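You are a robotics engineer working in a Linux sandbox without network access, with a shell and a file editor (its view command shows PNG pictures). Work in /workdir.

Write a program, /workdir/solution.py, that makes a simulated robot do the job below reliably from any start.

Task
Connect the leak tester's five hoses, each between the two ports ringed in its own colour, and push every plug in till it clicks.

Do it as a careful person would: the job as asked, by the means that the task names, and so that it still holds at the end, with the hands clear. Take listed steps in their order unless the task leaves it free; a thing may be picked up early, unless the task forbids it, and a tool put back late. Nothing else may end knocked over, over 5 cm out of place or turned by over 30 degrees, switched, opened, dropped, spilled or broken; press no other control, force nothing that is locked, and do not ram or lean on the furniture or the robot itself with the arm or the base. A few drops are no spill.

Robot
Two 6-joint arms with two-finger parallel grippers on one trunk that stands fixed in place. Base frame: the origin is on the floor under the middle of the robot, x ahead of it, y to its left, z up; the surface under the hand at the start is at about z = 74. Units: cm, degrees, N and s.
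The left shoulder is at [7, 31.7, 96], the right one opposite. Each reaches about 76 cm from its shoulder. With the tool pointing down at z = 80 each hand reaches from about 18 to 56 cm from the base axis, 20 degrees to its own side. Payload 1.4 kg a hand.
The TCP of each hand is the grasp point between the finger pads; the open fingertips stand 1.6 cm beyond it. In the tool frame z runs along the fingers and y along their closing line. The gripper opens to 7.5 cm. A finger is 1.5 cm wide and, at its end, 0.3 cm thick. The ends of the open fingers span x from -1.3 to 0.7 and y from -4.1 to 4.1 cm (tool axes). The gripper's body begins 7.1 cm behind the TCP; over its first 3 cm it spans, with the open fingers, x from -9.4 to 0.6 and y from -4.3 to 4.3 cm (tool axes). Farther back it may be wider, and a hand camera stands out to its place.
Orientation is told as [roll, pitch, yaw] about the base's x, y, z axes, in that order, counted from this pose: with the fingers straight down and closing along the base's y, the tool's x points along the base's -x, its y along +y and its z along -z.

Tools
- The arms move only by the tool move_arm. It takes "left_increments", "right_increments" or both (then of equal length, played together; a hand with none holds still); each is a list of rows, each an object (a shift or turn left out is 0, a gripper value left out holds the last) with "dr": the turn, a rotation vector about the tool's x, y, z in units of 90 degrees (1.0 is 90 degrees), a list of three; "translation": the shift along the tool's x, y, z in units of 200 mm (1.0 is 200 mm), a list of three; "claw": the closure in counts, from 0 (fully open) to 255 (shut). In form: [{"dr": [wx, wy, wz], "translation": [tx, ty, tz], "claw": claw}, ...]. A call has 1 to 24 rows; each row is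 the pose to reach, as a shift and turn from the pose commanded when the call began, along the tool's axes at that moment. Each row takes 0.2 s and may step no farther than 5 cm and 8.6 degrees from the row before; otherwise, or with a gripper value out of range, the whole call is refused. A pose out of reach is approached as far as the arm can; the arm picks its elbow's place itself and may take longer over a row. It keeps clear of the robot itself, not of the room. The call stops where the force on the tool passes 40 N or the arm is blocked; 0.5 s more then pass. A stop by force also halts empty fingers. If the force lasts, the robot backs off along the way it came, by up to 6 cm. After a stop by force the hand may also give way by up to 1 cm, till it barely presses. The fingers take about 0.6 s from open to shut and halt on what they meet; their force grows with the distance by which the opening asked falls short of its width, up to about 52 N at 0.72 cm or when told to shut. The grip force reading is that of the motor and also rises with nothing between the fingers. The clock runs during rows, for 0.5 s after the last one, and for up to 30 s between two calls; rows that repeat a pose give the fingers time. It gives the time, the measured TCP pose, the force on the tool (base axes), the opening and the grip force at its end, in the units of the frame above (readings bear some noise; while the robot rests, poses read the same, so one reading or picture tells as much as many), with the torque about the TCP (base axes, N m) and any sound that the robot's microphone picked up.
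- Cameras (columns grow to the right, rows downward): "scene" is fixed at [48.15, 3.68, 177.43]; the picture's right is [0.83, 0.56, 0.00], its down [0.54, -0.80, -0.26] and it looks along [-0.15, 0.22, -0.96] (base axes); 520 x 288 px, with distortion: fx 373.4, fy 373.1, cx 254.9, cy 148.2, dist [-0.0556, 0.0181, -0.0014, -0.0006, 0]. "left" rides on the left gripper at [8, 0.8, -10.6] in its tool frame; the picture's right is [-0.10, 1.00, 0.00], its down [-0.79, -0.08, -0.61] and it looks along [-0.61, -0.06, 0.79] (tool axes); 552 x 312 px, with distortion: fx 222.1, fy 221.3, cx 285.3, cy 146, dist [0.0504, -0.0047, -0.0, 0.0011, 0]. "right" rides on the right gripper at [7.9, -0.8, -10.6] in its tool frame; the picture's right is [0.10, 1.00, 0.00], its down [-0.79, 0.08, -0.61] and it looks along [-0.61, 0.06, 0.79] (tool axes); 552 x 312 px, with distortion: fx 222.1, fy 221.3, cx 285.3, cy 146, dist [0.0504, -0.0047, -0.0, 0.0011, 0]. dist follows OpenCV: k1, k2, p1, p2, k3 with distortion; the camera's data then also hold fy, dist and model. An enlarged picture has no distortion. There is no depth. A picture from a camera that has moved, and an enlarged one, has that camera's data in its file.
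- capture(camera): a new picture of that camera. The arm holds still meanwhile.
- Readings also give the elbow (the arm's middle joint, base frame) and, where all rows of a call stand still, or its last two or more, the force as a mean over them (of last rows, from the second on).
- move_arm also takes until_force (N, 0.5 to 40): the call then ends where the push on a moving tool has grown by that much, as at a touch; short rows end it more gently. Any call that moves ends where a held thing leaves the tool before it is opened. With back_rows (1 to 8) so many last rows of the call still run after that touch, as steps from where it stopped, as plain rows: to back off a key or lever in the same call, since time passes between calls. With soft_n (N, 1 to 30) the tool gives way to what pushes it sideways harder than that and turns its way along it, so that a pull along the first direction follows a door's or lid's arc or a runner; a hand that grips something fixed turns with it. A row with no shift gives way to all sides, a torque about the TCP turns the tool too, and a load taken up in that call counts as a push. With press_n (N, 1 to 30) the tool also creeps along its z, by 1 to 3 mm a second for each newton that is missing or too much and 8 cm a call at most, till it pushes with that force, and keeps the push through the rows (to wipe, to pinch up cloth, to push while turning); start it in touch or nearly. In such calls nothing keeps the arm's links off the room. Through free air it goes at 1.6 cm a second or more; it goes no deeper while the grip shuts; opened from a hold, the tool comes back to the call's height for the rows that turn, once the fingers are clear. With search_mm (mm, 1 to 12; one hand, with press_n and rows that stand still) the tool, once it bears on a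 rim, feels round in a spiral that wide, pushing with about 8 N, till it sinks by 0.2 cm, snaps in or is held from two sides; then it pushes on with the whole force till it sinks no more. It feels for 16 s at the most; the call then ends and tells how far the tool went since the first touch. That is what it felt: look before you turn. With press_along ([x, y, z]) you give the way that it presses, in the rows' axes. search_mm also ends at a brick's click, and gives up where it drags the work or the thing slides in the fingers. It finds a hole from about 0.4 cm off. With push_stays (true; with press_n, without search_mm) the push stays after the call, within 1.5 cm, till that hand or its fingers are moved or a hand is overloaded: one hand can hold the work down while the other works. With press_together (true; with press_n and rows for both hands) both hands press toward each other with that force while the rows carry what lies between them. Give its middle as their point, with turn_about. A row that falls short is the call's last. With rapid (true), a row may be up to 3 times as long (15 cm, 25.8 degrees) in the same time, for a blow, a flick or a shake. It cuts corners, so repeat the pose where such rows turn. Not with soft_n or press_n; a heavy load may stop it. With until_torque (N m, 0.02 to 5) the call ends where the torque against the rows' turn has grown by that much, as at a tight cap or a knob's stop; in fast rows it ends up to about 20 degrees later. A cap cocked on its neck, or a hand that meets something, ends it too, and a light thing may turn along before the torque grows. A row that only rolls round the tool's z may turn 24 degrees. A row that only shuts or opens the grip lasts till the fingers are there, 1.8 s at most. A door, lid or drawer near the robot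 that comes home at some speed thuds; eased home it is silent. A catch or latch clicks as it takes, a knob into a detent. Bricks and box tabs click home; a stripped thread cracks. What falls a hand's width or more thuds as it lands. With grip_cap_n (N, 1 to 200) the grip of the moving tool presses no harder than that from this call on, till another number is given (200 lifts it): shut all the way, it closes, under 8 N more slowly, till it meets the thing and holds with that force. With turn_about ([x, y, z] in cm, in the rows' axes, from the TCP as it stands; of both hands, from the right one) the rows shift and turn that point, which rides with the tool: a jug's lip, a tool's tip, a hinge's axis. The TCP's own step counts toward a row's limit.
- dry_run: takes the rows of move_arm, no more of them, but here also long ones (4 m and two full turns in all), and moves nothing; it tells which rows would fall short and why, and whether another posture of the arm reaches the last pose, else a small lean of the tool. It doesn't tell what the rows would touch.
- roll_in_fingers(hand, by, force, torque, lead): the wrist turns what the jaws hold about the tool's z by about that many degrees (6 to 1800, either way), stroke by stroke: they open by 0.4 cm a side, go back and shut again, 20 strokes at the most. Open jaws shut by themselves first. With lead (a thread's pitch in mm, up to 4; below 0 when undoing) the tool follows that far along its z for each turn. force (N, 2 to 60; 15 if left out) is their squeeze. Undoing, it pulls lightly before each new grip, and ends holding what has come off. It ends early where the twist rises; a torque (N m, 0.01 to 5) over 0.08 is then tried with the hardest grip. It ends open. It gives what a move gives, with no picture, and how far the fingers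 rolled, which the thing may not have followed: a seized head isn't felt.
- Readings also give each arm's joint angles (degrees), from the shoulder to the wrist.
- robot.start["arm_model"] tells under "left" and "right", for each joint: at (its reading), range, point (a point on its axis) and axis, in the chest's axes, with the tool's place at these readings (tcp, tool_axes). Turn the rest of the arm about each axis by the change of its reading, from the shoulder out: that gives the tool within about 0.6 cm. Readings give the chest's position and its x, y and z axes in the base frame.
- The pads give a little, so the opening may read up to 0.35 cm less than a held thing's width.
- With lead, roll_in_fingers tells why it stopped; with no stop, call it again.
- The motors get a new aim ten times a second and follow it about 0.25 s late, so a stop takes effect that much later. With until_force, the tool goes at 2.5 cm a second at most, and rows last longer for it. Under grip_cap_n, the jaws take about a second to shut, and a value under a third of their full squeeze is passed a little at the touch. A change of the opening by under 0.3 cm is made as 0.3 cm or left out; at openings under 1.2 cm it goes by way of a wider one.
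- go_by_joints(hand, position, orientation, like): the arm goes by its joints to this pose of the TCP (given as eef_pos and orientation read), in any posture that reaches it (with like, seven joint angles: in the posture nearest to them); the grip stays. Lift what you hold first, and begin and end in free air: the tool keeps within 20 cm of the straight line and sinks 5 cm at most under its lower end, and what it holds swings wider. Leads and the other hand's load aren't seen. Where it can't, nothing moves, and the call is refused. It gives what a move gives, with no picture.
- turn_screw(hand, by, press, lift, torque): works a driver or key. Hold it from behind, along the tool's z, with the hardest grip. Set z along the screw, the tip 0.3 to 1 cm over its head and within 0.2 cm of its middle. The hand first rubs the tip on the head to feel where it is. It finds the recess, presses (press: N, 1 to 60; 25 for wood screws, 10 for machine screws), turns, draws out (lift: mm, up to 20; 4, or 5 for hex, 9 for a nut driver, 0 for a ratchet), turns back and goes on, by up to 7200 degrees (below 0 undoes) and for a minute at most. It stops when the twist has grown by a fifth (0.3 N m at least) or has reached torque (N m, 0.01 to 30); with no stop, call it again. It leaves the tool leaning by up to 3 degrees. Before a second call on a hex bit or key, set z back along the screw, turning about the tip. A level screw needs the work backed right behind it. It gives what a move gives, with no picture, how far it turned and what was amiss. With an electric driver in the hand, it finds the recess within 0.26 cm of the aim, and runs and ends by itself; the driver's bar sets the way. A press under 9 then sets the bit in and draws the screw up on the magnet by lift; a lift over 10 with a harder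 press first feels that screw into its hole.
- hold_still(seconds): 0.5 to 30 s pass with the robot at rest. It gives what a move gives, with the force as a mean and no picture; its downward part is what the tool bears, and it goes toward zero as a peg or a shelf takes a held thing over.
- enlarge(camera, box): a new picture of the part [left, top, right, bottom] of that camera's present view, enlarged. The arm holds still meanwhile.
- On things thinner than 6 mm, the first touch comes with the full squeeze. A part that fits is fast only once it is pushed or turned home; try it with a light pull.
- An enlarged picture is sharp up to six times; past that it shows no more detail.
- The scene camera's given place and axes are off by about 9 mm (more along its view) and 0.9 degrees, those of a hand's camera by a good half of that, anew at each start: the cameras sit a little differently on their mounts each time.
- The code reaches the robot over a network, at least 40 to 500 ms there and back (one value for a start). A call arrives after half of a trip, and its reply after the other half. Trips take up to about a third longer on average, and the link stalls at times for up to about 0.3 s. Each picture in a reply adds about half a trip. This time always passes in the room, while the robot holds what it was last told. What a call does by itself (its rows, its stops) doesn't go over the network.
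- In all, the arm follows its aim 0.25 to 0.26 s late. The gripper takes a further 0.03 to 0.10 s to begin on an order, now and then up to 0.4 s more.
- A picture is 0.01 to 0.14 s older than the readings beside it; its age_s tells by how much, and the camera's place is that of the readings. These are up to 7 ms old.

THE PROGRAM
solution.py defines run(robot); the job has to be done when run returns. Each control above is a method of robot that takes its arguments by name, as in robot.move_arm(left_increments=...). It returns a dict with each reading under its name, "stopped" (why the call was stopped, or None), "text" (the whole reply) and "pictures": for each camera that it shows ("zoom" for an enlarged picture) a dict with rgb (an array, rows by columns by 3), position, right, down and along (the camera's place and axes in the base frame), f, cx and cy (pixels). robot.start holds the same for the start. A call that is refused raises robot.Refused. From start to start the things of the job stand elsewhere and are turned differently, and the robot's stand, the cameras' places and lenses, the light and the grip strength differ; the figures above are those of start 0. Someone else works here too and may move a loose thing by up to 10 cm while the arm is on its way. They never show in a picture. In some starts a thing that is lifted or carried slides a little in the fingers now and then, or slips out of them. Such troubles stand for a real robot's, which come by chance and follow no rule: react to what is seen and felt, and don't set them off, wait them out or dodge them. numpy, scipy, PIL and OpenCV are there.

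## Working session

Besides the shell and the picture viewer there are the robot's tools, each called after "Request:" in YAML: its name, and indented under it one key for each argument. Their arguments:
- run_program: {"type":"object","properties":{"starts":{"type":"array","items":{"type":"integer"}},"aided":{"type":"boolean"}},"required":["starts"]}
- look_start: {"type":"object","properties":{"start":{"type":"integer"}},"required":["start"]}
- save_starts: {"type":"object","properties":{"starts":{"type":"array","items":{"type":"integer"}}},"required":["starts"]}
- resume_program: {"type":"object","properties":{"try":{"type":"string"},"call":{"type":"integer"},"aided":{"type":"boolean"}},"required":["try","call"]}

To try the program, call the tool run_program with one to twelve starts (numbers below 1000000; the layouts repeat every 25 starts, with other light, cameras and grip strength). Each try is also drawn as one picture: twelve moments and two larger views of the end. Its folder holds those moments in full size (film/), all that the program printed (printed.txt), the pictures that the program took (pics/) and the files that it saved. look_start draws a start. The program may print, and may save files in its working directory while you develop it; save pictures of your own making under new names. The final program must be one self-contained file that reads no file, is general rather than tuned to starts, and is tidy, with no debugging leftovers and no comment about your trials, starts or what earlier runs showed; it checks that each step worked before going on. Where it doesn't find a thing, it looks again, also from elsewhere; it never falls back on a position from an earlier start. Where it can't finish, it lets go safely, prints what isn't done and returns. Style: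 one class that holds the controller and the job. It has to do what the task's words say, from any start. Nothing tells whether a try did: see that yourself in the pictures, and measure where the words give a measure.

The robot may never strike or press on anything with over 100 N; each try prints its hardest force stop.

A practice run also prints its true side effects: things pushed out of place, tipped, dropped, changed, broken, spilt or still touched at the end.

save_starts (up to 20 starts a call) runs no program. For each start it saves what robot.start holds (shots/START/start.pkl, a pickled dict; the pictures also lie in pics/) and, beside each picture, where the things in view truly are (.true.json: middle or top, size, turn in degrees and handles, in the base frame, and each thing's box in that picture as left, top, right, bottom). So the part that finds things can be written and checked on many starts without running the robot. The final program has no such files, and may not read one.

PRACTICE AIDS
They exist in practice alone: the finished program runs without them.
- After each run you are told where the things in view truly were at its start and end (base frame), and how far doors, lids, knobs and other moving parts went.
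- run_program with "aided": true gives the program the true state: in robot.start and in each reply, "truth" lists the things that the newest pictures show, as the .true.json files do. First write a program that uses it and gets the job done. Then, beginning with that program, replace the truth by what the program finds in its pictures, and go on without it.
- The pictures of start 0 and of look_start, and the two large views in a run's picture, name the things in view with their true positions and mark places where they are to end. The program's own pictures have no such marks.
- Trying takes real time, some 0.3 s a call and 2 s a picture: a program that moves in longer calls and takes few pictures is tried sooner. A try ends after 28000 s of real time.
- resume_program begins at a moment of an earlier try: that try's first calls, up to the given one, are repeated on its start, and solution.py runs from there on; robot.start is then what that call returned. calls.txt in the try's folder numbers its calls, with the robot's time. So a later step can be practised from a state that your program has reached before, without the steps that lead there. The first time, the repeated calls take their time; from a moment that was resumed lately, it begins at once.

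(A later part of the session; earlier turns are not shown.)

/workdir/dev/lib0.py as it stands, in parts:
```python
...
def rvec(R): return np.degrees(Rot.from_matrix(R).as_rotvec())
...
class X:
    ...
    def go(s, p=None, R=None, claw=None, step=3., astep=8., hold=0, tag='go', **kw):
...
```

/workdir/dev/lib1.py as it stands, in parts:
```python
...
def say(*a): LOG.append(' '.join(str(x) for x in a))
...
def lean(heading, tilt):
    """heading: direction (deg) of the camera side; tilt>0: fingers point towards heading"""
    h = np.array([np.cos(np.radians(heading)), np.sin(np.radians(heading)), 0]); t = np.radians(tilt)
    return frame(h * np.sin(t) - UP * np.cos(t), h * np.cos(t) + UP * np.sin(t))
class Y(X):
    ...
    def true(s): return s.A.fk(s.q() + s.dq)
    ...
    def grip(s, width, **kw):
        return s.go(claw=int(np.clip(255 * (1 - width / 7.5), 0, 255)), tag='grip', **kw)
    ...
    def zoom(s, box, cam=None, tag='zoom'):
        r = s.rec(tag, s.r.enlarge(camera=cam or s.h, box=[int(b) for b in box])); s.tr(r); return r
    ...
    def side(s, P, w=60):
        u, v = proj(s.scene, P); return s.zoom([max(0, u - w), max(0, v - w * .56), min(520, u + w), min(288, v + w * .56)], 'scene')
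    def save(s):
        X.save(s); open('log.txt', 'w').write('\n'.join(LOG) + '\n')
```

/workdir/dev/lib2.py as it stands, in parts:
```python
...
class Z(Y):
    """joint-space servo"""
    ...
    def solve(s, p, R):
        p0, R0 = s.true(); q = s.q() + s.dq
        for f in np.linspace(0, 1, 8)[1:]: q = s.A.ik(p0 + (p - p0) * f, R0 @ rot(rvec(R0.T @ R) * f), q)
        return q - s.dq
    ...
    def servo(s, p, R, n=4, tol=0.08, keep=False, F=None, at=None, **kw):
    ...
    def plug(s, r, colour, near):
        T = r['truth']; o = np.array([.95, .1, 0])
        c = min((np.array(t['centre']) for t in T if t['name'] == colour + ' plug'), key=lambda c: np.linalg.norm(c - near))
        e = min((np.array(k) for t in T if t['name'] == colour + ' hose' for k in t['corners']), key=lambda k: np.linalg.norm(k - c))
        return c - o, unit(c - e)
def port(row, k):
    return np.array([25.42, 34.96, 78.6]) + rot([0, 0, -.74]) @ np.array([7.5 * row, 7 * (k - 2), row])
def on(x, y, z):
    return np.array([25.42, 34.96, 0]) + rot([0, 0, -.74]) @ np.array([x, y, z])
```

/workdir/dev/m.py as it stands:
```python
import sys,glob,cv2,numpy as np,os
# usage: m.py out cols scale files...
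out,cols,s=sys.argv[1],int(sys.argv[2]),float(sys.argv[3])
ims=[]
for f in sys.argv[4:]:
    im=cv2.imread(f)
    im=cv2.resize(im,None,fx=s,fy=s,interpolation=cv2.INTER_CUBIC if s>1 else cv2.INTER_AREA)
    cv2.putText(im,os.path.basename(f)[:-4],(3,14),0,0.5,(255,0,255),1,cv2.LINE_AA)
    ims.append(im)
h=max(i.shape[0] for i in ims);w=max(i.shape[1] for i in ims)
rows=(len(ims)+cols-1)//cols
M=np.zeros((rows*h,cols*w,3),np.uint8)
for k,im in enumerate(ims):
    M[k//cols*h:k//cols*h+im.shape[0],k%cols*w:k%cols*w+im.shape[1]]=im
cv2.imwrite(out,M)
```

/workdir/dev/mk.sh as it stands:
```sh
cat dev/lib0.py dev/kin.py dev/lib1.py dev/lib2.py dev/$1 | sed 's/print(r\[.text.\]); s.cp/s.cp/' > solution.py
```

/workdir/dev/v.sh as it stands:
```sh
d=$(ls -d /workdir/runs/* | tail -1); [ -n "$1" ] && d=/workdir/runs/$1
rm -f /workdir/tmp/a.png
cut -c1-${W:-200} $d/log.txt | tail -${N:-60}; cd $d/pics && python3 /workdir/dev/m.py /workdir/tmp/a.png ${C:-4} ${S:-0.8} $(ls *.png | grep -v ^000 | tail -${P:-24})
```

View /workdir/tmp/a.png

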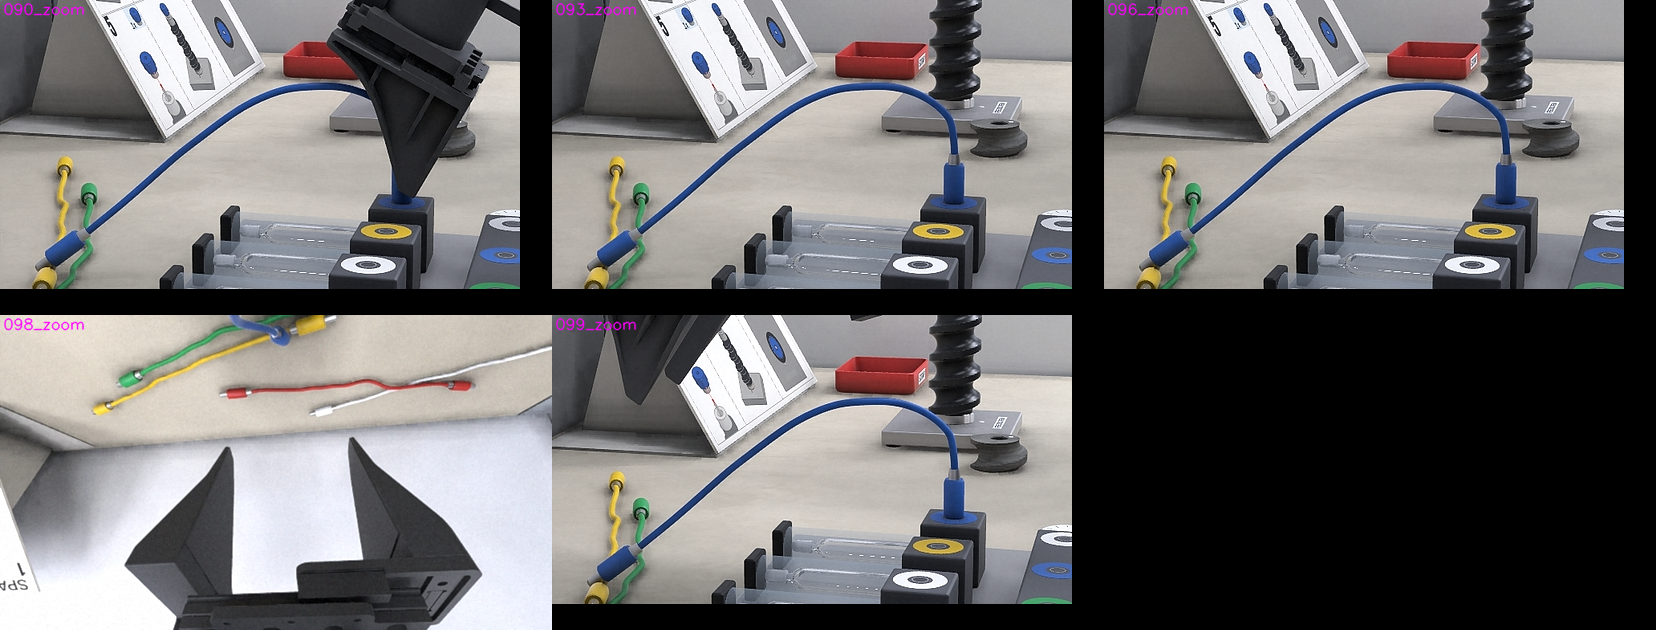

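```bash
cd /workdir; tail -4 runs/014_start2/calls.txt | tr '\n' ';'; sed -i 's/o = np.array(\[.95, .1, 0\])/o = np.array([.96, .69, 0])/' dev/lib2.py; cat > dev/e9.py <<'E'
def run(robot):
    x = Z(robot, 'left', [0, 0.23, -0.02, 2.11, -2.06, 2.11]); x.watch = ['blue plug']
    L = pickle.load(open('/workdir/runs/014_start2/log.pkl', 'rb')); x.cp, x.cR = L[-1][2:]
    try:
        g = np.array([-0.3, 0, 1.0]); G = np.array([55.17, 26.3, 76.46]); R = lean(192, -8)
        x.servo(G + [0, 0, 14] - R @ g, R, n=1, claw=160)
        x.zoom([100, 0, 476, 212])
        x.servo(G + [0, 0, 4] - R @ g, R, n=2)
        x.zoom([170, 30, 410, 166])
        x.servo(G - R @ g, R, step=1)
        x.zoom([200, 70, 380, 170]); x.side(G + [-3, 0, 3], 60)
        x.grip(0, hold=3, grip_cap_n=10)
        x.servo(G + [-3, 0, 6] - R @ g, R, n=1)
        x.zoom([200, 70, 380, 170]); r = x.side(G + [-3, 0, 6], 60)
        p, R = x.true(); c, a = x.plug(r, 'blue', p)
        tip, a = R.T @ (c + 2.3 * a - p), R.T @ a
        phi = np.degrees(np.arctan2(a[0], a[2])); L = (tip - g) @ a
        say('in hand', tip, a, phi, L)
        face = on(15, -1.4, 76.3)
        def at(th, t, off=(0, 0, 0), **kw):
            R = lean(-90, t); a = lean(90, th)[:, 2]
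            return x.servo(face + [0, -.4 * np.cos(np.radians(th)), 0] + off - L * a - R @ g, R, **kw)
        t0 = 8; th0 = -phi - t0
        at(th0, t0, (0, -.8, 4), n=1)
        at(th0, t0, (0, -.6, 0), step=1)
        x.zoom([200, 70, 380, 170]); x.side(face + [0, 0, 5], 60)
        x.grip(0, hold=2, grip_cap_n=2)
        for th, t in [(th0 - 10, t0), (10, 0), (0, -5)]:
            at(th, t, n=3, tol=.25, keep=True, F=(0, 2, 0), step=.4)
            x.side(face + [0, 0, 5], 60)
        x.grip(0, hold=2, grip_cap_n=200)
        at(0, -5, (0, -1, 1), n=1)
        at(0, -5, (0, -1, 6), n=1)
        x.zoom([200, 70, 380, 170])
        r = x.side(face + [0, 0, 8], 60)
        p, R = x.true(); c, a = x.plug(r, 'blue', p)
        tip, a = R.T @ (c + 2.3 * a - p), R.T @ a
        phi = np.degrees(np.arctan2(a[0], a[2]))
        say('in hand', tip, a, phi)
        tip[1] = 0
        R = lean(-90, -phi); P = port(0, 1)
        x.servo(P + [0, 0, 4] - R @ tip, R, n=1)
        x.servo(P + [0, 0, .5] - R @ tip, R, step=1, n=6)
        x.zoom([200, 70, 380, 170]); x.side(P + [0, 0, 8], 80)
        x.go(hold=1)
    finally: x.save()
E
sh dev/mk.sh e9.py
```

```text
78 81.9 s enlarge;79 84.3 s move_arm;80 84.5 s enlarge;81 84.8 s enlarge;
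```

Request:
resume_program:
  try: "014_start2"
  call: 79
  aided: true

```text
start 2: the program ran to its end; ended at 125 s after 42 calls; force stops 0; side effects: leak plug blue manifold is still touched; leak hose blue is still touched; picture: runs/015_start2/film.png
truly, at the start (base frame, cm): blue hose middle [51.1, 45.2, 74.4]; blue plug middle [51.8, 61.5, 74.7], turned 178.0 degrees; blue plug middle [50.6, 28.9, 74.7], turned -1.0 degrees; red hose middle [67.5, 36.1, 74.7]; red plug middle [69.6, 52.3, 74.7], turned -13.0 degrees; red plug middle [66.6, 19.8, 74.7], turned -179.0 degrees; white hose middle [67.7, 47.8, 74.4]; white plug middle [61.8, 63.1, 74.7], turned 19.0 degrees; white plug middle [73.5, 32.6, 74.7], turned -159.0 degrees; green hose middle [57.2, 23.4, 74.4]; green plug middle [54.6, 39.5, 74.7], turned 4.0 degrees; green plug middle [61.8, 7.8, 74.7], turned -159.0 degrees; yellow hose middle [61.9, 14.9, 74.4]; yellow plug middle [56.8, 30.4, 74.7], turned -162.0 degrees; yellow plug middle [67.6, -0.4, 74.7], turned 20.0 degrees; leak tester middle [35.2, 33.7, 76.8], turned -90.0 degrees
truly, at the end (base frame, cm): blue hose middle [30.5, 24.1, 89.7]; blue plug middle [26.3, 28.6, 81.3], turned -79.0 degrees; blue plug middle [33.7, 21.5, 80.7], turned -169.0 degrees; red hose middle [67.5, 36.1, 74.7]; red plug middle [69.6, 52.3, 74.7], turned -13.0 degrees; red plug middle [66.6, 19.8, 74.7], turned -179.0 degrees; white hose middle [67.7, 47.8, 74.4]; white plug middle [61.8, 63.1, 74.7], turned 19.0 degrees; white plug middle [73.5, 32.6, 74.7], turned -159.0 degrees; green hose middle [57.2, 23.4, 74.4]; green plug middle [54.7, 39.5, 74.7], turned 4.0 degrees; green plug middle [61.9, 7.9, 74.7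], turned -161.0 degrees; yellow hose middle [61.6, 14.8, 74.4]; yellow plug middle [56.7, 30.3, 74.7], turned -166.0 degrees; yellow plug middle [67.6, -0.3, 74.7], turned 20.0 degrees; leak tester middle [35.2, 33.7, 76.8], turned -90.0 degrees
```

```bash
cd /workdir; W=230 C=4 S=.75 P=15 sh dev/v.sh
```

```text
1 servo0 clk 85.9 true [54.78 26.05 91.97] lag [ 0.39 -0.19  0.74] F [-1.4, 0.5, -0.7] op 2.83 0.0 q [ 4. 61. 25. 83. 95. 13.] None [] err [ 0.04 -0.16  0.56] [ 0.26 -1.75 -0.38]
    2 [([56.6, 27.1, 76.1], 53), ([33.7, 21.5, 80.7], 0)]
3 servo0 clk 87.8 true [54.65 25.98 80.58] lag [-0.09 -0.23 -0.84] F [3.6, 0.3, -0.3] op 2.83 0.1 q [ 4. 61. 50. 59. 95. 14.] None [] err [-0.1  -0.23 -0.83] [ 0.4   0.91 -0.27]
4 servo1 clk 88.8 true [54.57 26.17 81.62] lag [-0.25 -0.28 -0.62] F [-0.8, 1.1, -0.5] op 2.83 0.2 q [ 4. 59. 53. 58. 94. 14.] None [] err [-0.18 -0.04  0.21] [-0.21 -0.21  0.01]
    5 [([56.6, 27.1, 76.1], 53), ([33.7, 21.5, 80.7], 0)]
6 servo0 clk 90.9 true [54.89 26.1  78.03] lag [ 0.15 -0.11  0.63] F [-0.1, 0.2, -0.5] op 2.83 0.1 q [ 4. 61. 56. 52. 94. 14.] None [] err [ 0.15 -0.11  0.62] [-0.12 -0.7   0.01]
7 servo1 clk 91.8 true [54.63 26.19 77.09] lag [ 0.04 -0.13  0.31] F [-0.8, -0.6, 0.9] op 2.83 0.1 q [ 4. 62. 56. 51. 94. 14.] None [] err [-0.11 -0.02 -0.31] [-0.06  0.12  0.04]
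8 servo2 clk 92.7 true [54.59 26.19 77.19] lag [-0.11 -0.18  0.09] F [-1.6, -0.3, -0.1] op 2.83 0.1 q [ 4. 63. 56. 52. 94. 14.] None [] err [-0.15 -0.02 -0.22] [0.   0.34 0.06]
9 servo3 clk 93.6 true [54.98 26.14 77.64] lag [ 0.12 -0.25  0.33] F [1.2, 0.0, -0.5] op 2.83 0.0 q [ 4. 63. 55. 52. 94. 13.] None [] err [ 0.24 -0.07  0.23] [ 0.19 -0.25 -0.33]
    10 [([56.6, 27.1, 76.1], 53), ([33.7, 21.5, 80.7], 0)]
    11 [([56.6, 27.1, 76.1], 53), ([33.7, 21.5, 80.7], 0)]
12 grip clk 96.7 true [54.96 26.26 77.32] lag [ 0.1  -0.13  0.01] F [2.8, -0.2, 2.1] op 1.33 11.8 q [ 4. 63. 55. 52. 94. 13.] None []
13 servo0 clk 98.2 true [51.83 26.29 82.77] lag [ 0.09  0.08 -0.65] F [0.3, -0.2, -0.2] op 1.33 12.0 q [ 4. 51. 65. 54. 94. 13.] None [] err [ 0.09  0.08 -0.64] [ 0.19  0.36 -0.31]
    14 [([53.9, 27.6, 81.1], 48), ([33.7, 21.5, 80.7], 0)]
    15 [([53.9, 27.6, 81.1], 48), ([33.7, 21.5, 80.7], 0)]
in hand [-2.45  0.41  3.58] [-0.64  0.02  0.77] -39.80959259064744 3.3677627534050782
16 servo0 clk 101.5 true [40.42 30.29 83.73] lag [ 0.02 -0.01 -0.47] F [1.9, 0.4, -1.0] op 1.33 12.3 q [-11.  26. 107.  47.  85.  76.] None [] err [ 0.02 -0.01 -0.46] [ 0.27  0.84 -0.64]
17 servo0 clk 103.2 true [40.86 30.71 80.46] lag [0.47 0.21 0.28] F [0.2, -0.5, 0.0] op 1.33 11.9 q [-12.  30. 110.  38.  85.  76.] None [] err [0.46 0.21 0.27] [ 0.6  -0.67 -0.21]
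18 servo1 clk 104.1 true [40.26 30.48 80.  ] lag [0.33 0.2  0.08] F [0.0, 0.4, 0.3] op 1.33 12.3 q [-12.  30. 111.  38.  84.  76.] None [] err [-0.14 -0.02 -0.2 ] [ 0.23  0.05 -0.16]
19 servo2 clk 105.0 true [40.19 30.32 80.12] lag [ 0.12  0.03 -0.01] F [1.2, 1.2, 0.1] op 1.33 12.3 q [-12.  30. 111.  38.  84.  76.] None [] err [-0.21 -0.17 -0.08] [-0.46  0.18 -0.04]
20 servo3 clk 105.9 true [40.44 30.47 80.24] lag [ 0.06 -0.02 -0.01] F [-1.6, -0.7, 0.6] op 1.33 12.0 q [-12.  30. 111.  38.  84.  76.] None [] err [ 0.04 -0.02  0.05] [-0.37 -0.03  0.07]
    21 [([41.4, 32.0, 78.4], 32), ([33.7, 21.5, 80.7], 0)]
    22 [([41.4, 32.0, 78.4], 32), ([33.7, 21.5, 80.7], 0)]
23 grip clk 107.8 true [40.47 30.47 80.28] lag [ 0.09 -0.02  0.03] F [-0.1, 0.4, -0.3] op 1.35 6.1 q [-12.  30. 111.  39.  84.  76.] None []
24 servo0 clk 110.2 true [40.55 31.75 80.4 ] lag [-0.03 -0.7   0.  ] F [0.1, -1.0, -0.5] op 1.35 5.3 q [-14.  30. 110.  39.  85.  75.] None [] err [ 0.15  0.17 -0.06] [ 0.28 -0.21  0.46]
    25 [([41.5, 33.0, 78.5], 24), ([33.7, 21.5, 80.7], 0)]
26 servo0 clk 111.6 true [40.51 32.2  80.11] lag [-0.03 -0.78 -0.51] F [0.4, -1.8, 0.2] op 1.35 5.3 q [-11.  29. 111.  38.  92.  77.] None [] err [ 0.11  0.11 -0.51] [-0.61  0.33  0.36]
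27 servo1 clk 112.7 true [40.49 32.39 80.63] lag [ 0.07 -0.47 -0.49] F [1.8, -2.2, -0.9] op 1.36 6.2 q [-11.  28. 111.  39.  93.  77.] None [] err [0.09 0.3  0.01] [0.49 0.   0.41]
28 servo2 clk 113.6 true [40.47 32.29 80.65] lag [ 0.13 -0.27 -0.44] F [2.8, -0.8, 0.1] op 1.35 5.4 q [-11.  28. 111.  38.  93.  77.] None [] err [0.07 0.2  0.03] [ 0.68 -0.2   0.29]
    29 [([41.4, 33.5, 78.7], 9), ([33.7, 21.5, 80.7], 0)]
30 servo0 clk 115.0 true [40.47 32.38 80.65] lag [ 0.17 -0.69 -0.5 ] F [2.0, -0.7, -1.4] op 1.35 5.2 q [ -9.  27. 112.  38.  97.  79.] None [] err [ 0.07 -0.2   0.01] [-0.28 -0.28 -0.28]
    31 [([41.4, 33.6, 78.7], 7), ([33.7, 21.5, 80.7], 0)]
32 grip clk 116.6 true [40.38 32.38 80.7 ] lag [ 0.08 -0.69 -0.45] F [0.5, -1.0, -1.1] op 1.26 57.8 q [ -9.  27. 112.  38.  97.  79.] None []
33 servo0 clk 117.5 true [40.18 31.47 81.03] lag [-0.22 -0.11 -0.62] F [-1.2, 1.2, -0.7] op 1.26 58.1 q [ -7.  26. 111.  40.  97.  81.] None [] err [-0.22 -0.11 -0.61] [-0.28  0.69  0.13]
34 servo0 clk 118.7 true [40.01 31.5  85.96] lag [-0.39 -0.08 -0.69] F [-0.2, -0.1, -0.7] op 1.26 58.6 q [ -7.  21. 106.  51.  97.  80.] None [] err [-0.39 -0.08 -0.67] [-0.17  1.08  0.08]
    35 [([40.9, 32.8, 84.0], 6), ([33.7, 21.5, 80.7], 0)]
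    36 [([40.9, 32.8, 84.0], 6), ([33.7, 21.5, 80.7], 0)]
in hand [-0.45 -0.01  4.31] [-0.   -0.02  1.  ] -0.13997603644424925
37 servo0 clk 121.2 true [25.54 27.74 86.86] lag [ 0.21  0.22 -0.04] F [0.5, 1.0, -0.4] op 1.26 58.1 q [ -6. -11. 141.  48.  93.  82.] None [] err [ 0.21  0.22 -0.05] [0.58 0.1  0.01]
38 servo0 clk 122.7 true [25.47 27.71 83.51] lag [0.14 0.18 0.11] F [-0.6, 1.1, 0.0] op 1.26 57.6 q [ -6.  -7. 146.  38.  93.  82.] None [] err [0.14 0.18 0.1 ] [ 0.67 -0.4  -0.01]
39 servo1 clk 123.6 true [25.32 27.54 83.35] lag [0.13 0.2  0.05] F [0.1, 0.2, 0.2] op 1.26 58.2 q [ -6.  -7. 146.  38.  92.  82.] None [] err [-0.01  0.02 -0.06] [-0.13 -0.18  0.13]
    40 [([26.3, 28.6, 81.3], 1), ([33.7, 21.5, 80.7], 0)]
    41 [([26.3, 28.6, 81.3], 1), ([33.7, 21.5, 80.7], 0)]
42 go clk 125.3 true [25.31 27.53 83.35] lag [0.12 0.19 0.05] F [0.1, -0.2, 0.5] op 1.26 58.2 q [ -6.  -7. 147.  38.  92.  82.] None []
```

View /workdir/tmp/a.png

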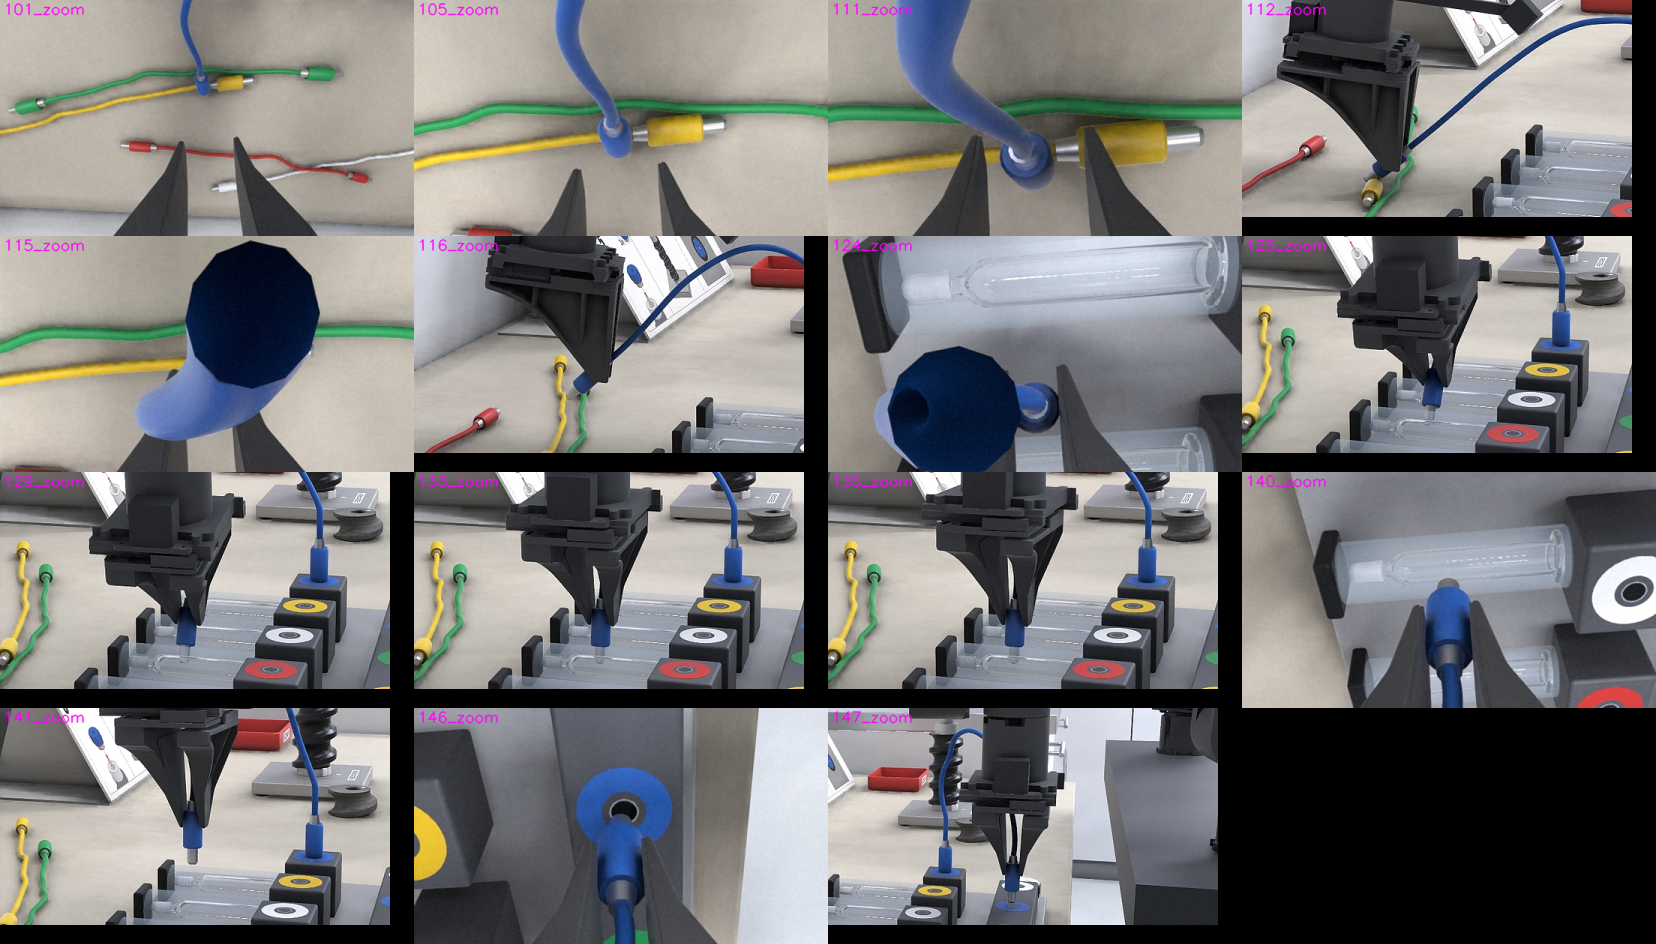

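```bash
cd /workdir; tail -2 runs/015_start2/calls.txt | tr '\n' ';'; cat > dev/e10.py <<'E'
def run(robot):
    x = Z(robot, 'left', [0, 0.23, -0.02, 2.11, -2.06, 2.11]); x.watch = ['blue plug']
    L = pickle.load(open('/workdir/runs/015_start2/log.pkl', 'rb')); x.cp, x.cR = L[-1][2:]; x.claw = 255
    try:
        tip = np.array([-.45, 0, 4.31]); R = lean(-90, 0); P = port(0, 1)
        for F in (3, 6, 10, 15, 20, 25, 30):
            p, R1 = x.true(); z = min(P[2], (p + R1 @ tip)[2])
            T = np.r_[P[:2], z]
            x.servo(T - R @ tip, R, n=1, step=.7, keep=True, F=(0, 0, -F), at=T)
            p, R1 = x.true(); say('tip', p + R1 @ tip - P)
            if 'snap' in x.last['text']: break
        x.zoom([230, 70, 350, 140])
        x.servo(p + [0, 0, .2], R1, n=1, step=1.5)
        x.grip(2.6, hold=2)
        for h in (3, 7, 12, 18):
            x.servo(p + [0, 0, h], R, n=1)
            x.side(P + [0, 0, 10], 90)
        x.servo([36, 35, 102], lean(180, 0), n=1, claw=0)
        x.zoom([0, 0, 552, 312]); x.side(P + [0, 0, 10], 90)
        x.servo([30, 45, 102], lean(120, 0), n=1, claw=0)
        x.zoom([0, 0, 552, 312])
        x.go(hold=1)
    finally: x.save()
E
sh dev/mk.sh e10.py
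cat > dev/t9.py <<'E'
import json,glob,numpy as np,pickle
for s in range(25):
    T={}
    for f in glob.glob(f'shots/{s}/pics/*.true.json')+glob.glob(f'shots/{s+25}/pics/*.true.json'):
        for t in json.load(open(f))['things']: T[(t['name'],tuple(np.round(t['centre'],0)))]=t
    te=[t for t in T.values() if t['name']=='leak tester']
    ho=[t for t in T.values() if 'hose' in t['name']]
    ot=[(t['name'],t['centre'][:2]) for t in T.values() if not any(k in t['name'] for k in ('hose',' plug','tester'))]
    print(s,[(t['centre'][:2],t['yaw']) for t in te],len(ho),ot)
E
python3 dev/t9.py | cut -c1-220
```

```text
120 124.1 s enlarge;121 125.3 s move_arm;0 [([26.7, 34.2], -91.0)] 5 [('worn segment', [24.8, -12.2])]
1 [([36.1, 31.9], -94.0)] 5 [('worn segment', [34.8, -12.2])]
2 [([35.2, 33.7], -90.0)] 5 [('hand nut', [40.8, -29.2])]
3 [([33.8, 35.5], -96.0)] 5 [('worn segment', [29.8, -12.2])]
4 [] 5 [('hand nut', [35.8, -24.2]), ('worn segment', [29.8, -12.2])]
5 [([28.2, 36.2], -85.0)] 5 []
6 [([31.0, 39.4], -91.0)] 5 [('worn segment', [29.8, -12.2])]
7 [([34.4, 35.2], -87.0)] 5 [('worn segment', [29.8, -17.2])]
8 [([42.6, -28.1], -90.0)] 5 []
9 [] 5 [('hand nut', [40.8, -24.2])]
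10 [([27.6, 38.2], -87.0)] 5 [('worn segment', [24.8, -12.2])]
11 [([43.4, -28.6], -83.0)] 5 [('plunger', [50.8, 37.3])]
12 [([34.7, 35.2], -93.0)] 5 [('worn segment', [29.8, -12.2])]
13 [([34.5, 36.7], -90.0)] 5 [('hand nut', [40.8, -29.2])]
14 [] 5 [('hand nut', [45.8, -29.2])]
15 [] 5 [('hand nut', [40.8, -29.2])]
16 [] 5 [('worn segment', [29.8, -12.2])]
17 [] 5 [('hand nut', [30.8, -19.2])]
18 [([43.7, -28.6], -93.0)] 5 []
19 [([27.3, 33.5], -93.0)] 5 []
20 [] 5 [('plunger', [50.8, 37.3])]
21 [([28.3, 36.6], -94.0)] 5 []
22 [] 5 [('worn segment', [24.8, -12.2])]
23 [([32.7, 35.7], -85.0)] 5 []
24 [([25.7, 35.4], -86.0)] 5 []
```

Request:
resume_program:
  try: "015_start2"
  call: 121
  aided: true

```text
start 2: the program ran to its end; ended at 148 s after 23 calls; force stops 0; side effects: none; picture: runs/016_start2/film.png
truly, at the start (base frame, cm): blue hose middle [51.1, 45.2, 74.4]; blue plug middle [51.8, 61.5, 74.7], turned 178.0 degrees; blue plug middle [50.6, 28.9, 74.7], turned -1.0 degrees; red hose middle [67.5, 36.1, 74.7]; red plug middle [69.6, 52.3, 74.7], turned -13.0 degrees; red plug middle [66.6, 19.8, 74.7], turned -179.0 degrees; white hose middle [67.7, 47.8, 74.4]; white plug middle [61.8, 63.1, 74.7], turned 19.0 degrees; white plug middle [73.5, 32.6, 74.7], turned -159.0 degrees; green hose middle [57.2, 23.4, 74.4]; green plug middle [54.6, 39.5, 74.7], turned 4.0 degrees; green plug middle [61.8, 7.8, 74.7], turned -159.0 degrees; yellow hose middle [61.9, 14.9, 74.4]; yellow plug middle [56.8, 30.4, 74.7], turned -162.0 degrees; yellow plug middle [67.6, -0.4, 74.7], turned 20.0 degrees; leak tester middle [35.2, 33.7, 76.8], turned -90.0 degrees
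truly, at the end (base frame, cm): blue hose middle [31.5, 25.7, 88.7]; blue plug middle [26.2, 28.5, 79.7], turned -79.0 degrees; blue plug middle [33.7, 21.5, 80.7], turned -169.0 degrees; red hose middle [67.5, 36.1, 74.7]; red plug middle [69.6, 52.3, 74.7], turned -13.0 degrees; red plug middle [66.6, 19.8, 74.7], turned -179.0 degrees; white hose middle [67.7, 47.8, 74.4]; white plug middle [61.8, 63.1, 74.7], turned 19.0 degrees; white plug middle [73.5, 32.6, 74.7], turned -159.0 degrees; green hose middle [57.2, 23.4, 74.4]; green plug middle [54.7, 39.5, 74.7], turned 4.0 degrees; green plug middle [61.9, 7.9, 74.7], turned -161.0 degrees; yellow hose middle [61.6, 14.8, 74.4]; yellow plug middle [56.7, 30.3, 74.7], turned -166.0 degrees; yellow plug middle [67.6, -0.3, 74.7], turned 20.0 degrees; worn segment middle [34.8, -17.2, 75.4], turned -55.0 degrees
```

```bash
cd /workdir; W=200 C=4 S=.75 P=8 sh dev/v.sh
```

```text
1 servo0 clk 126.4 true [25.17 27.63 82.85] lag [ 0.21 -0.03  0.24] F [-0.2, -0.3, 3.0] op 1.26 58.2 q [ -6.  -6. 147.  37.  92.  82.] None [] err [-0.16  0.12 -0.06] [ 0.14  0.2  -0.07]
tip [-0.18  0.13 -0.06]
2 servo0 clk 127.4 true [25.15 27.47 82.58] lag [ 0.41 -0.24  0.27] F [-0.4, 0.3, 3.3] op 1.26 58.1 q [ -5.  -5. 147.  36.  92.  82.] None [] err [-0.18 -0.04 -0.27] [ 0.07  0.42 -0.06]
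tip [-0.21 -0.04 -0.33]
3 servo0 clk 128.3 true [25.15 27.5  82.57] lag [ 0.73 -0.47  0.64] F [0.7, -1.6, 5.2] op 1.26 58.3 q [ -5.  -5. 147.  36.  92.  82.] None [] err [-0.18 -0.01 -0.01] [ 0.17  0.42 -0.06]
tip [-0.21  0.   -0.34]
4 servo0 clk 129.4 true [25.13 27.52 82.27] lag [ 1.18 -0.73  0.81] F [0.6, 0.4, 5.7] op 1.26 57.9 q [ -5.  -5. 148.  35.  92.  82.] None [] err [-0.2   0.01 -0.3 ] [0.27 0.42 0.03]
tip [-0.23  0.03 -0.64]
5 servo0 clk 130.4 true [25.12 27.52 82.14] lag [ 1.6  -0.99  1.12] F [0.5, -1.0, 10.1] op 1.26 58.1 q [ -5.  -4. 148.  35.  92.  82.] None [] err [-0.21  0.01 -0.13] [ 0.27  0.51 -0.16]
tip [-0.25  0.03 -0.77]
6 servo0 clk 131.6 true [25.04 27.62 81.66] lag [ 1.94 -1.14  1.06] F [1.6, -2.0, 8.1] op 1.26 58.2 q [ -6.  -4. 148.  33.  92.  82.] None ['heard: snap'] err [-0.29  0.11 -0.49] [ 0.05  0.6  -0.15]
tip [-0.34  0.12 -1.25]
    7 [([26.2, 28.5, 79.7], 1), ([33.7, 21.5, 80.7], 0)]
8 servo0 clk 133.0 true [25.18 27.54 81.76] lag [ 0.14 -0.08 -0.1 ] F [0.9, -0.8, -2.9] op 1.26 58.4 q [ -6.  -4. 148.  33.  92.  82.] None [] err [ 0.14 -0.08 -0.1 ] [-0.31 -0.29  0.  ]
9 grip clk 134.5 true [25.17 27.58 81.74] lag [ 0.13 -0.04 -0.11] F [-0.2, 0.1, -0.7] op 2.66 0.1 q [ -6.  -4. 148.  33.  92.  82.] None []
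10 servo0 clk 135.4 true [25.02 27.55 84.51] lag [-0.02 -0.07 -0.16] F [1.6, 0.8, -1.7] op 2.66 0.0 q [ -6.  -9. 145.  42.  92.  82.] None [] err [-0.02 -0.07 -0.15] [-0.05  0.5  -0.35]
    11 [([26.2, 28.5, 79.7], 1), ([33.7, 21.5, 80.7], 1)]
12 servo0 clk 137.0 true [25.   27.62 88.28] lag [-0.03  0.   -0.38] F [-0.2, -0.6, -1.4] op 2.66 0.2 q [ -6. -14. 139.  53.  92.  82.] None [] err [-0.03  0.   -0.38] [-0.05  0.5  -0.15]
    13 [([26.2, 28.5, 79.7], 1), ([33.7, 21.5, 80.7], 1)]
14 servo0 clk 138.4 true [25.1  27.46 93.32] lag [ 0.07 -0.17 -0.34] F [0.7, 0.9, -0.4] op 2.66 0.1 q [ -6. -17. 129.  66.  92.  82.] None [] err [ 0.07 -0.16 -0.34] [-0.04  0.52 -0.15]
    15 [([26.2, 28.5, 79.7], 1), ([33.7, 21.5, 80.7], 1)]
16 servo0 clk 139.8 true [24.92 27.52 99.27] lag [-0.11 -0.1  -0.39] F [-0.1, -0.3, -0.7] op 2.66 0.1 q [ -6. -17. 116.  80.  92.  82.] None [] err [-0.12 -0.1  -0.39] [-0.04  0.71 -0.15]
    17 [([26.2, 28.5, 79.7], 1), ([33.7, 21.5, 80.7], 1)]
18 servo0 clk 143.3 true [ 35.98  34.95 101.95] lag [-0.02 -0.05 -0.05] F [-3.2, -0.3, -1.4] op 7.5 0.0 q [ -8.  17.  76.  85.  92. -10.] None [] err [-0.02 -0.05 -0.05] [ 0.16 -0.37  0.51]
    19 [([26.2, 28.5, 79.7], 1), ([33.7, 21.5, 80.7], 1)]
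    20 [([26.2, 28.5, 79.7], 1), ([33.7, 21.5, 80.7], 1)]
21 servo0 clk 146.2 true [ 30.28  44.96 101.83] lag [ 0.28 -0.04 -0.17] F [1.4, 0.1, 0.7] op 7.5 0.1 q [-23.   4.  92.  82.  92. -85.] None [] err [ 0.28 -0.04 -0.17] [-0.09  0.28 -0.06]
    22 [([26.2, 28.5, 79.7], 1), ([33.7, 21.5, 80.7], 1)]
23 go clk 147.6 true [ 30.26  44.97 101.82] lag [ 0.26 -0.03 -0.18] F [0.5, 0.0, 0.6] op 7.5 0.1 q [-23.   4.  92.  82.  92. -85.] None []
```

View /workdir/tmp/a.png

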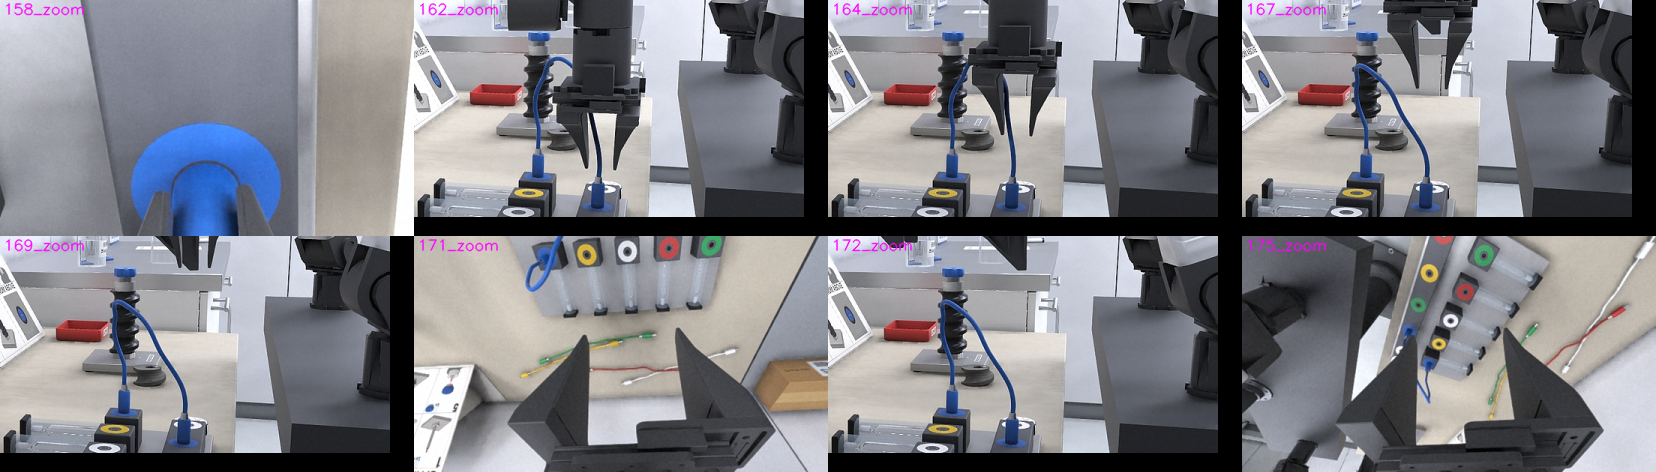

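```bash
cd /workdir; python3 dev/m.py tmp/a.png 3 1.0 shots/24/pics/000_scene.png shots/24/pics/000_left.png shots/0/pics/000_left.png shots/19/pics/000_scene.png shots/10/pics/000_scene.png shots/21/pics/000_scene.png runs/016_start2/pics/175_zoom.png runs/016_start2/pics/169_zoom.png shots/5/pics/000_scene.png; cat runs/016_start2/pics/175_zoom.json runs/016_start2/pics/169_zoom.json
```

```text
{"position": [27.82, 52.81, 113.01], "right": [0.9256, 0.3767, 0.0355], "down": [0.287, -0.7602, 0.5829], "along": [0.2466, -0.5294, -0.8118], "f": 228.3, "cx": 285.0, "cy": 147.4, "age_s": 0.051}{"position": [21.18, 113.97, 105.76], "right": [-0.9567, -0.2912, 0.0], "down": [-0.0608, 0.1997, -0.978], "along": [0.2848, -0.9356, -0.2087], "f": 1051.9, "cx": -3.4, "cy": 154.5, "age_s": 0.048}
```

View /workdir/tmp/a.png

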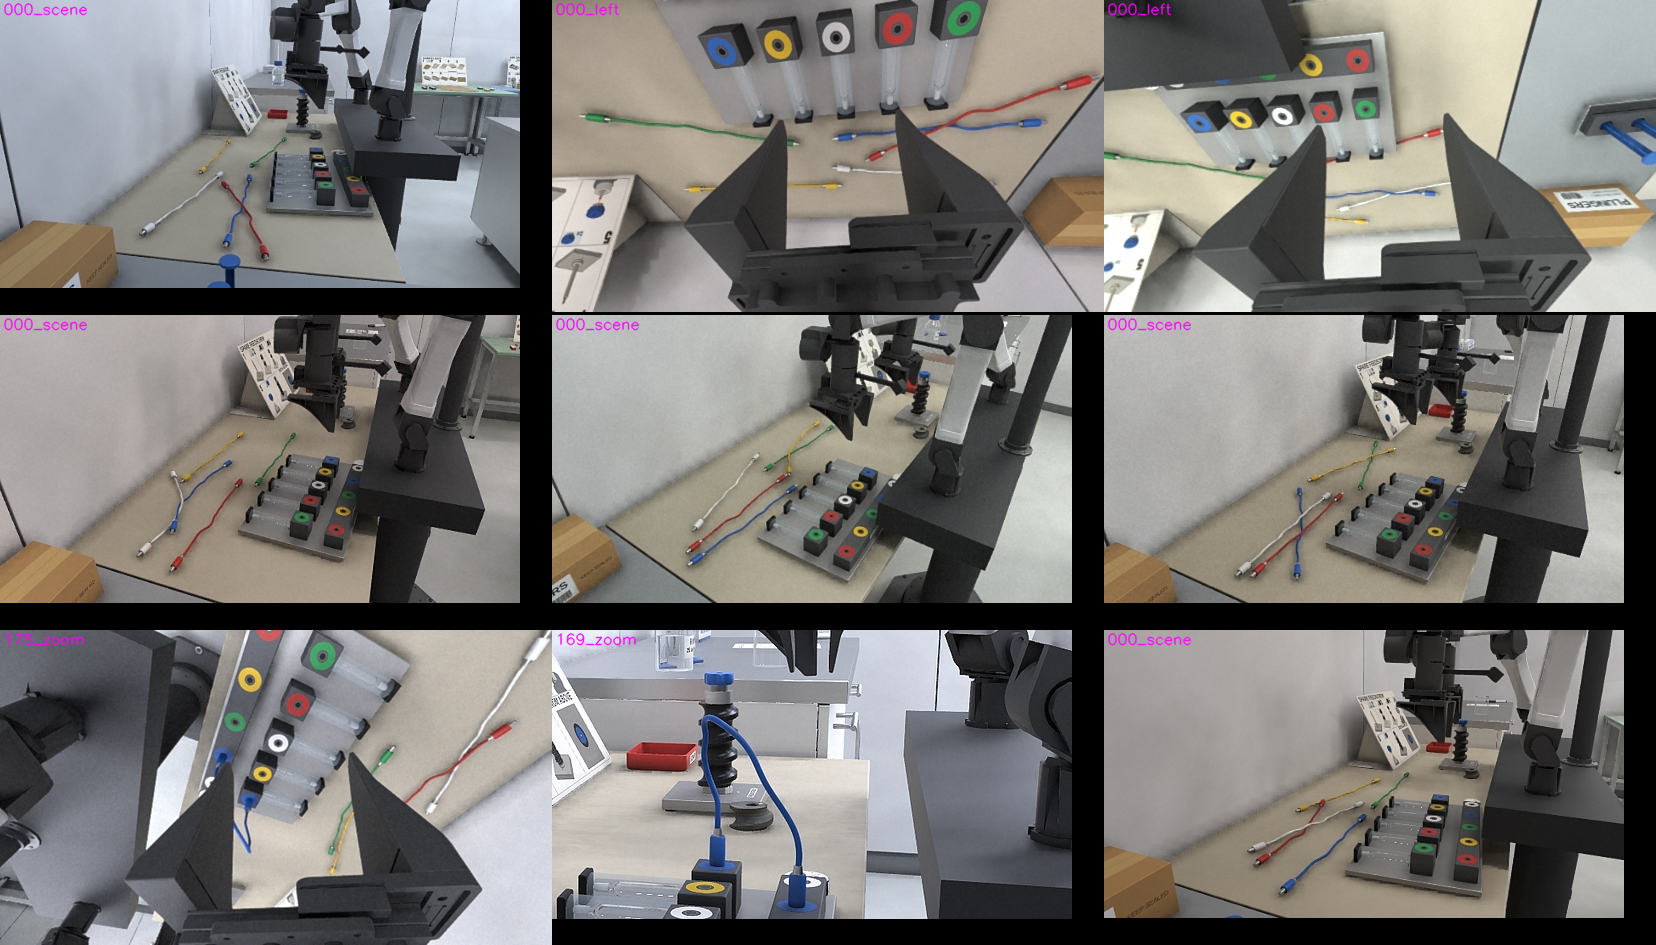

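```bash
cd /workdir; cat > dev/t10.py <<'E'
import json,numpy as np,cv2
def ray(f,u,v):
    j=json.load(open(f));K=np.array([[j['f'],0,j['cx']],[0,j.get('fy',j['f']),j['cy']],[0,0,1]])
    x,y=cv2.undistortPoints(np.array([[[u,v]]],float),K,np.array(j.get('dist',[0]*5),float))[0,0]
    d=np.array(j['along'])+x*np.array(j['right'])+y*np.array(j['down']);return np.array(j['position']),d/np.linalg.norm(d)
def tri(obs):
    A=np.zeros((3,3));b=np.zeros(3);R=[ray(*o) for o in obs]
    for c,d in R: M=np.eye(3)-np.outer(d,d);A+=M;b+=M@c
    p=np.linalg.solve(A,b);return p.round(1),[round(np.linalg.norm(np.cross(p-c,d)),1) for c,d in R]
S=lambda s:f'shots/{s}/pics/000_scene.json'
print(tri([(S(19),359,171),(S(10),323,195),(S(21),355,191),(S(5),382,178),(S(24),352,153),('runs/016_start2/pics/169_zoom.json',388,252),('runs/016_start2/pics/175_zoom.json',152,3)]))
print(tri([(S(19),359,196),(S(10),324,219),(S(21),355,217),(S(5),382,205),(S(24),352,177),('runs/016_start2/pics/175_zoom.json',173,14)]))
E
python3 dev/t10.py
cat > dev/e11.py <<'E'
def run(robot):
    x = Z(robot, 'left', [0] * 6)
    try:
        say(sorted(robot.start.keys())); say(robot.start['text'][:200])
        x.servo([26, 34, 98], lean(180, 0), n=1, claw=200)
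        for hd in (180, 135, 110, 90, 70, -135, -110, -90, -70):
          for P in ([17, 22, 81.7], [17, 36, 81.7], [19.5, 36, 81.7], [24.5, 36, 82.7]):
            R = lean(hd, 0); rows = []
            for p in ([26, P[1], 98], [P[0], P[1], 98], [P[0], P[1], 90], [P[0], P[1], 86], P):
                rows.append(dict(dr=list(rvec(x.cR.T @ R) / 90), translation=list(x.cR.T @ (np.array(p) - x.cp) / 20), claw=200))
            try:
                r = robot.dry_run(left_increments=rows); say(hd, P, r['text'].replace('\n', ' | '))
            except robot.Refused as e: say(hd, P, 'refused', e)
        say(r.keys())
        x.servo([24, 34, 101], lean(180, 15), n=1, claw=0); x.zoom([0, 0, 552, 312])
    finally: x.save()
E
sh dev/mk.sh e11.py
```

```text
(array([17.2, 47. , 86.4]), [np.float64(2.5), np.float64(1.3), np.float64(1.4), np.float64(2.4), np.float64(1.8), np.float64(1.0), np.float64(0.2)])
(array([16.8, 45.6, 79.8]), [np.float64(2.1), np.float64(2.1), np.float64(1.8), np.float64(2.8), np.float64(1.5), np.float64(0.6)])
```

Request:
run_program:
  starts: [24]
  aided: true

```text
start 24: the program ran to its end; ended at 6 s after 39 calls; force stops 0; side effects: none; picture: runs/017_start24/film.png
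truly, at the start (base frame, cm): blue hose middle [42.2, 53.6, 74.5]; blue plug middle [41.6, 69.9, 74.7], turned 2.0 degrees; blue plug middle [43.2, 37.4, 74.7], turned -172.0 degrees; red hose middle [40.7, 57.7, 74.6]; red plug middle [34.3, 72.7, 74.7], turned 19.0 degrees; red plug middle [48.6, 43.5, 74.7], turned -145.0 degrees; white hose middle [55.0, 52.6, 74.4]; white plug middle [58.2, 68.6, 74.7], turned -10.0 degrees; white plug middle [51.9, 36.6, 74.7], turned -8.0 degrees; green hose middle [40.4, 10.4, 74.4]; green plug middle [44.0, 26.3, 74.7], turned -12.0 degrees; green plug middle [36.9, -5.5, 74.7], turned 163.0 degrees; yellow hose middle [57.6, 17.8, 74.4]; yellow plug middle [57.7, 34.1, 74.7], turned 0.0 degrees; yellow plug middle [57.4, 1.5, 74.7], turned 179.0 degrees; leak tester middle [25.7, 35.4, 76.8], turned -86.0 degrees
truly, at the end (base frame, cm): blue hose middle [42.2, 53.6, 74.5]; blue plug middle [41.6, 69.9, 74.7], turned 2.0 degrees; blue plug middle [43.2, 37.4, 74.7], turned -172.0 degrees; red hose middle [40.7, 57.7, 74.6]; red plug middle [34.3, 72.7, 74.7], turned 19.0 degrees; red plug middle [48.6, 43.5, 74.7], turned -145.0 degrees; white hose middle [55.0, 52.6, 74.4]; white plug middle [58.2, 68.6, 74.7], turned -10.0 degrees; white plug middle [51.9, 36.6, 74.7], turned -8.0 degrees; green hose middle [40.4, 10.4, 74.4]; green plug middle [44.0, 26.3, 74.7], turned -12.0 degrees; green plug middle [36.9, -5.5, 74.7], turned 163.0 degrees; yellow hose middle [57.6, 17.8, 74.4]; yellow plug middle [57.7, 34.1, 74.7], turned 0.0 degrees; yellow plug middle [57.4, 1.5, 74.7], turned 179.0 degrees; leak tester middle [25.7, 35.4, 76.8], turned -86.0 degrees
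```

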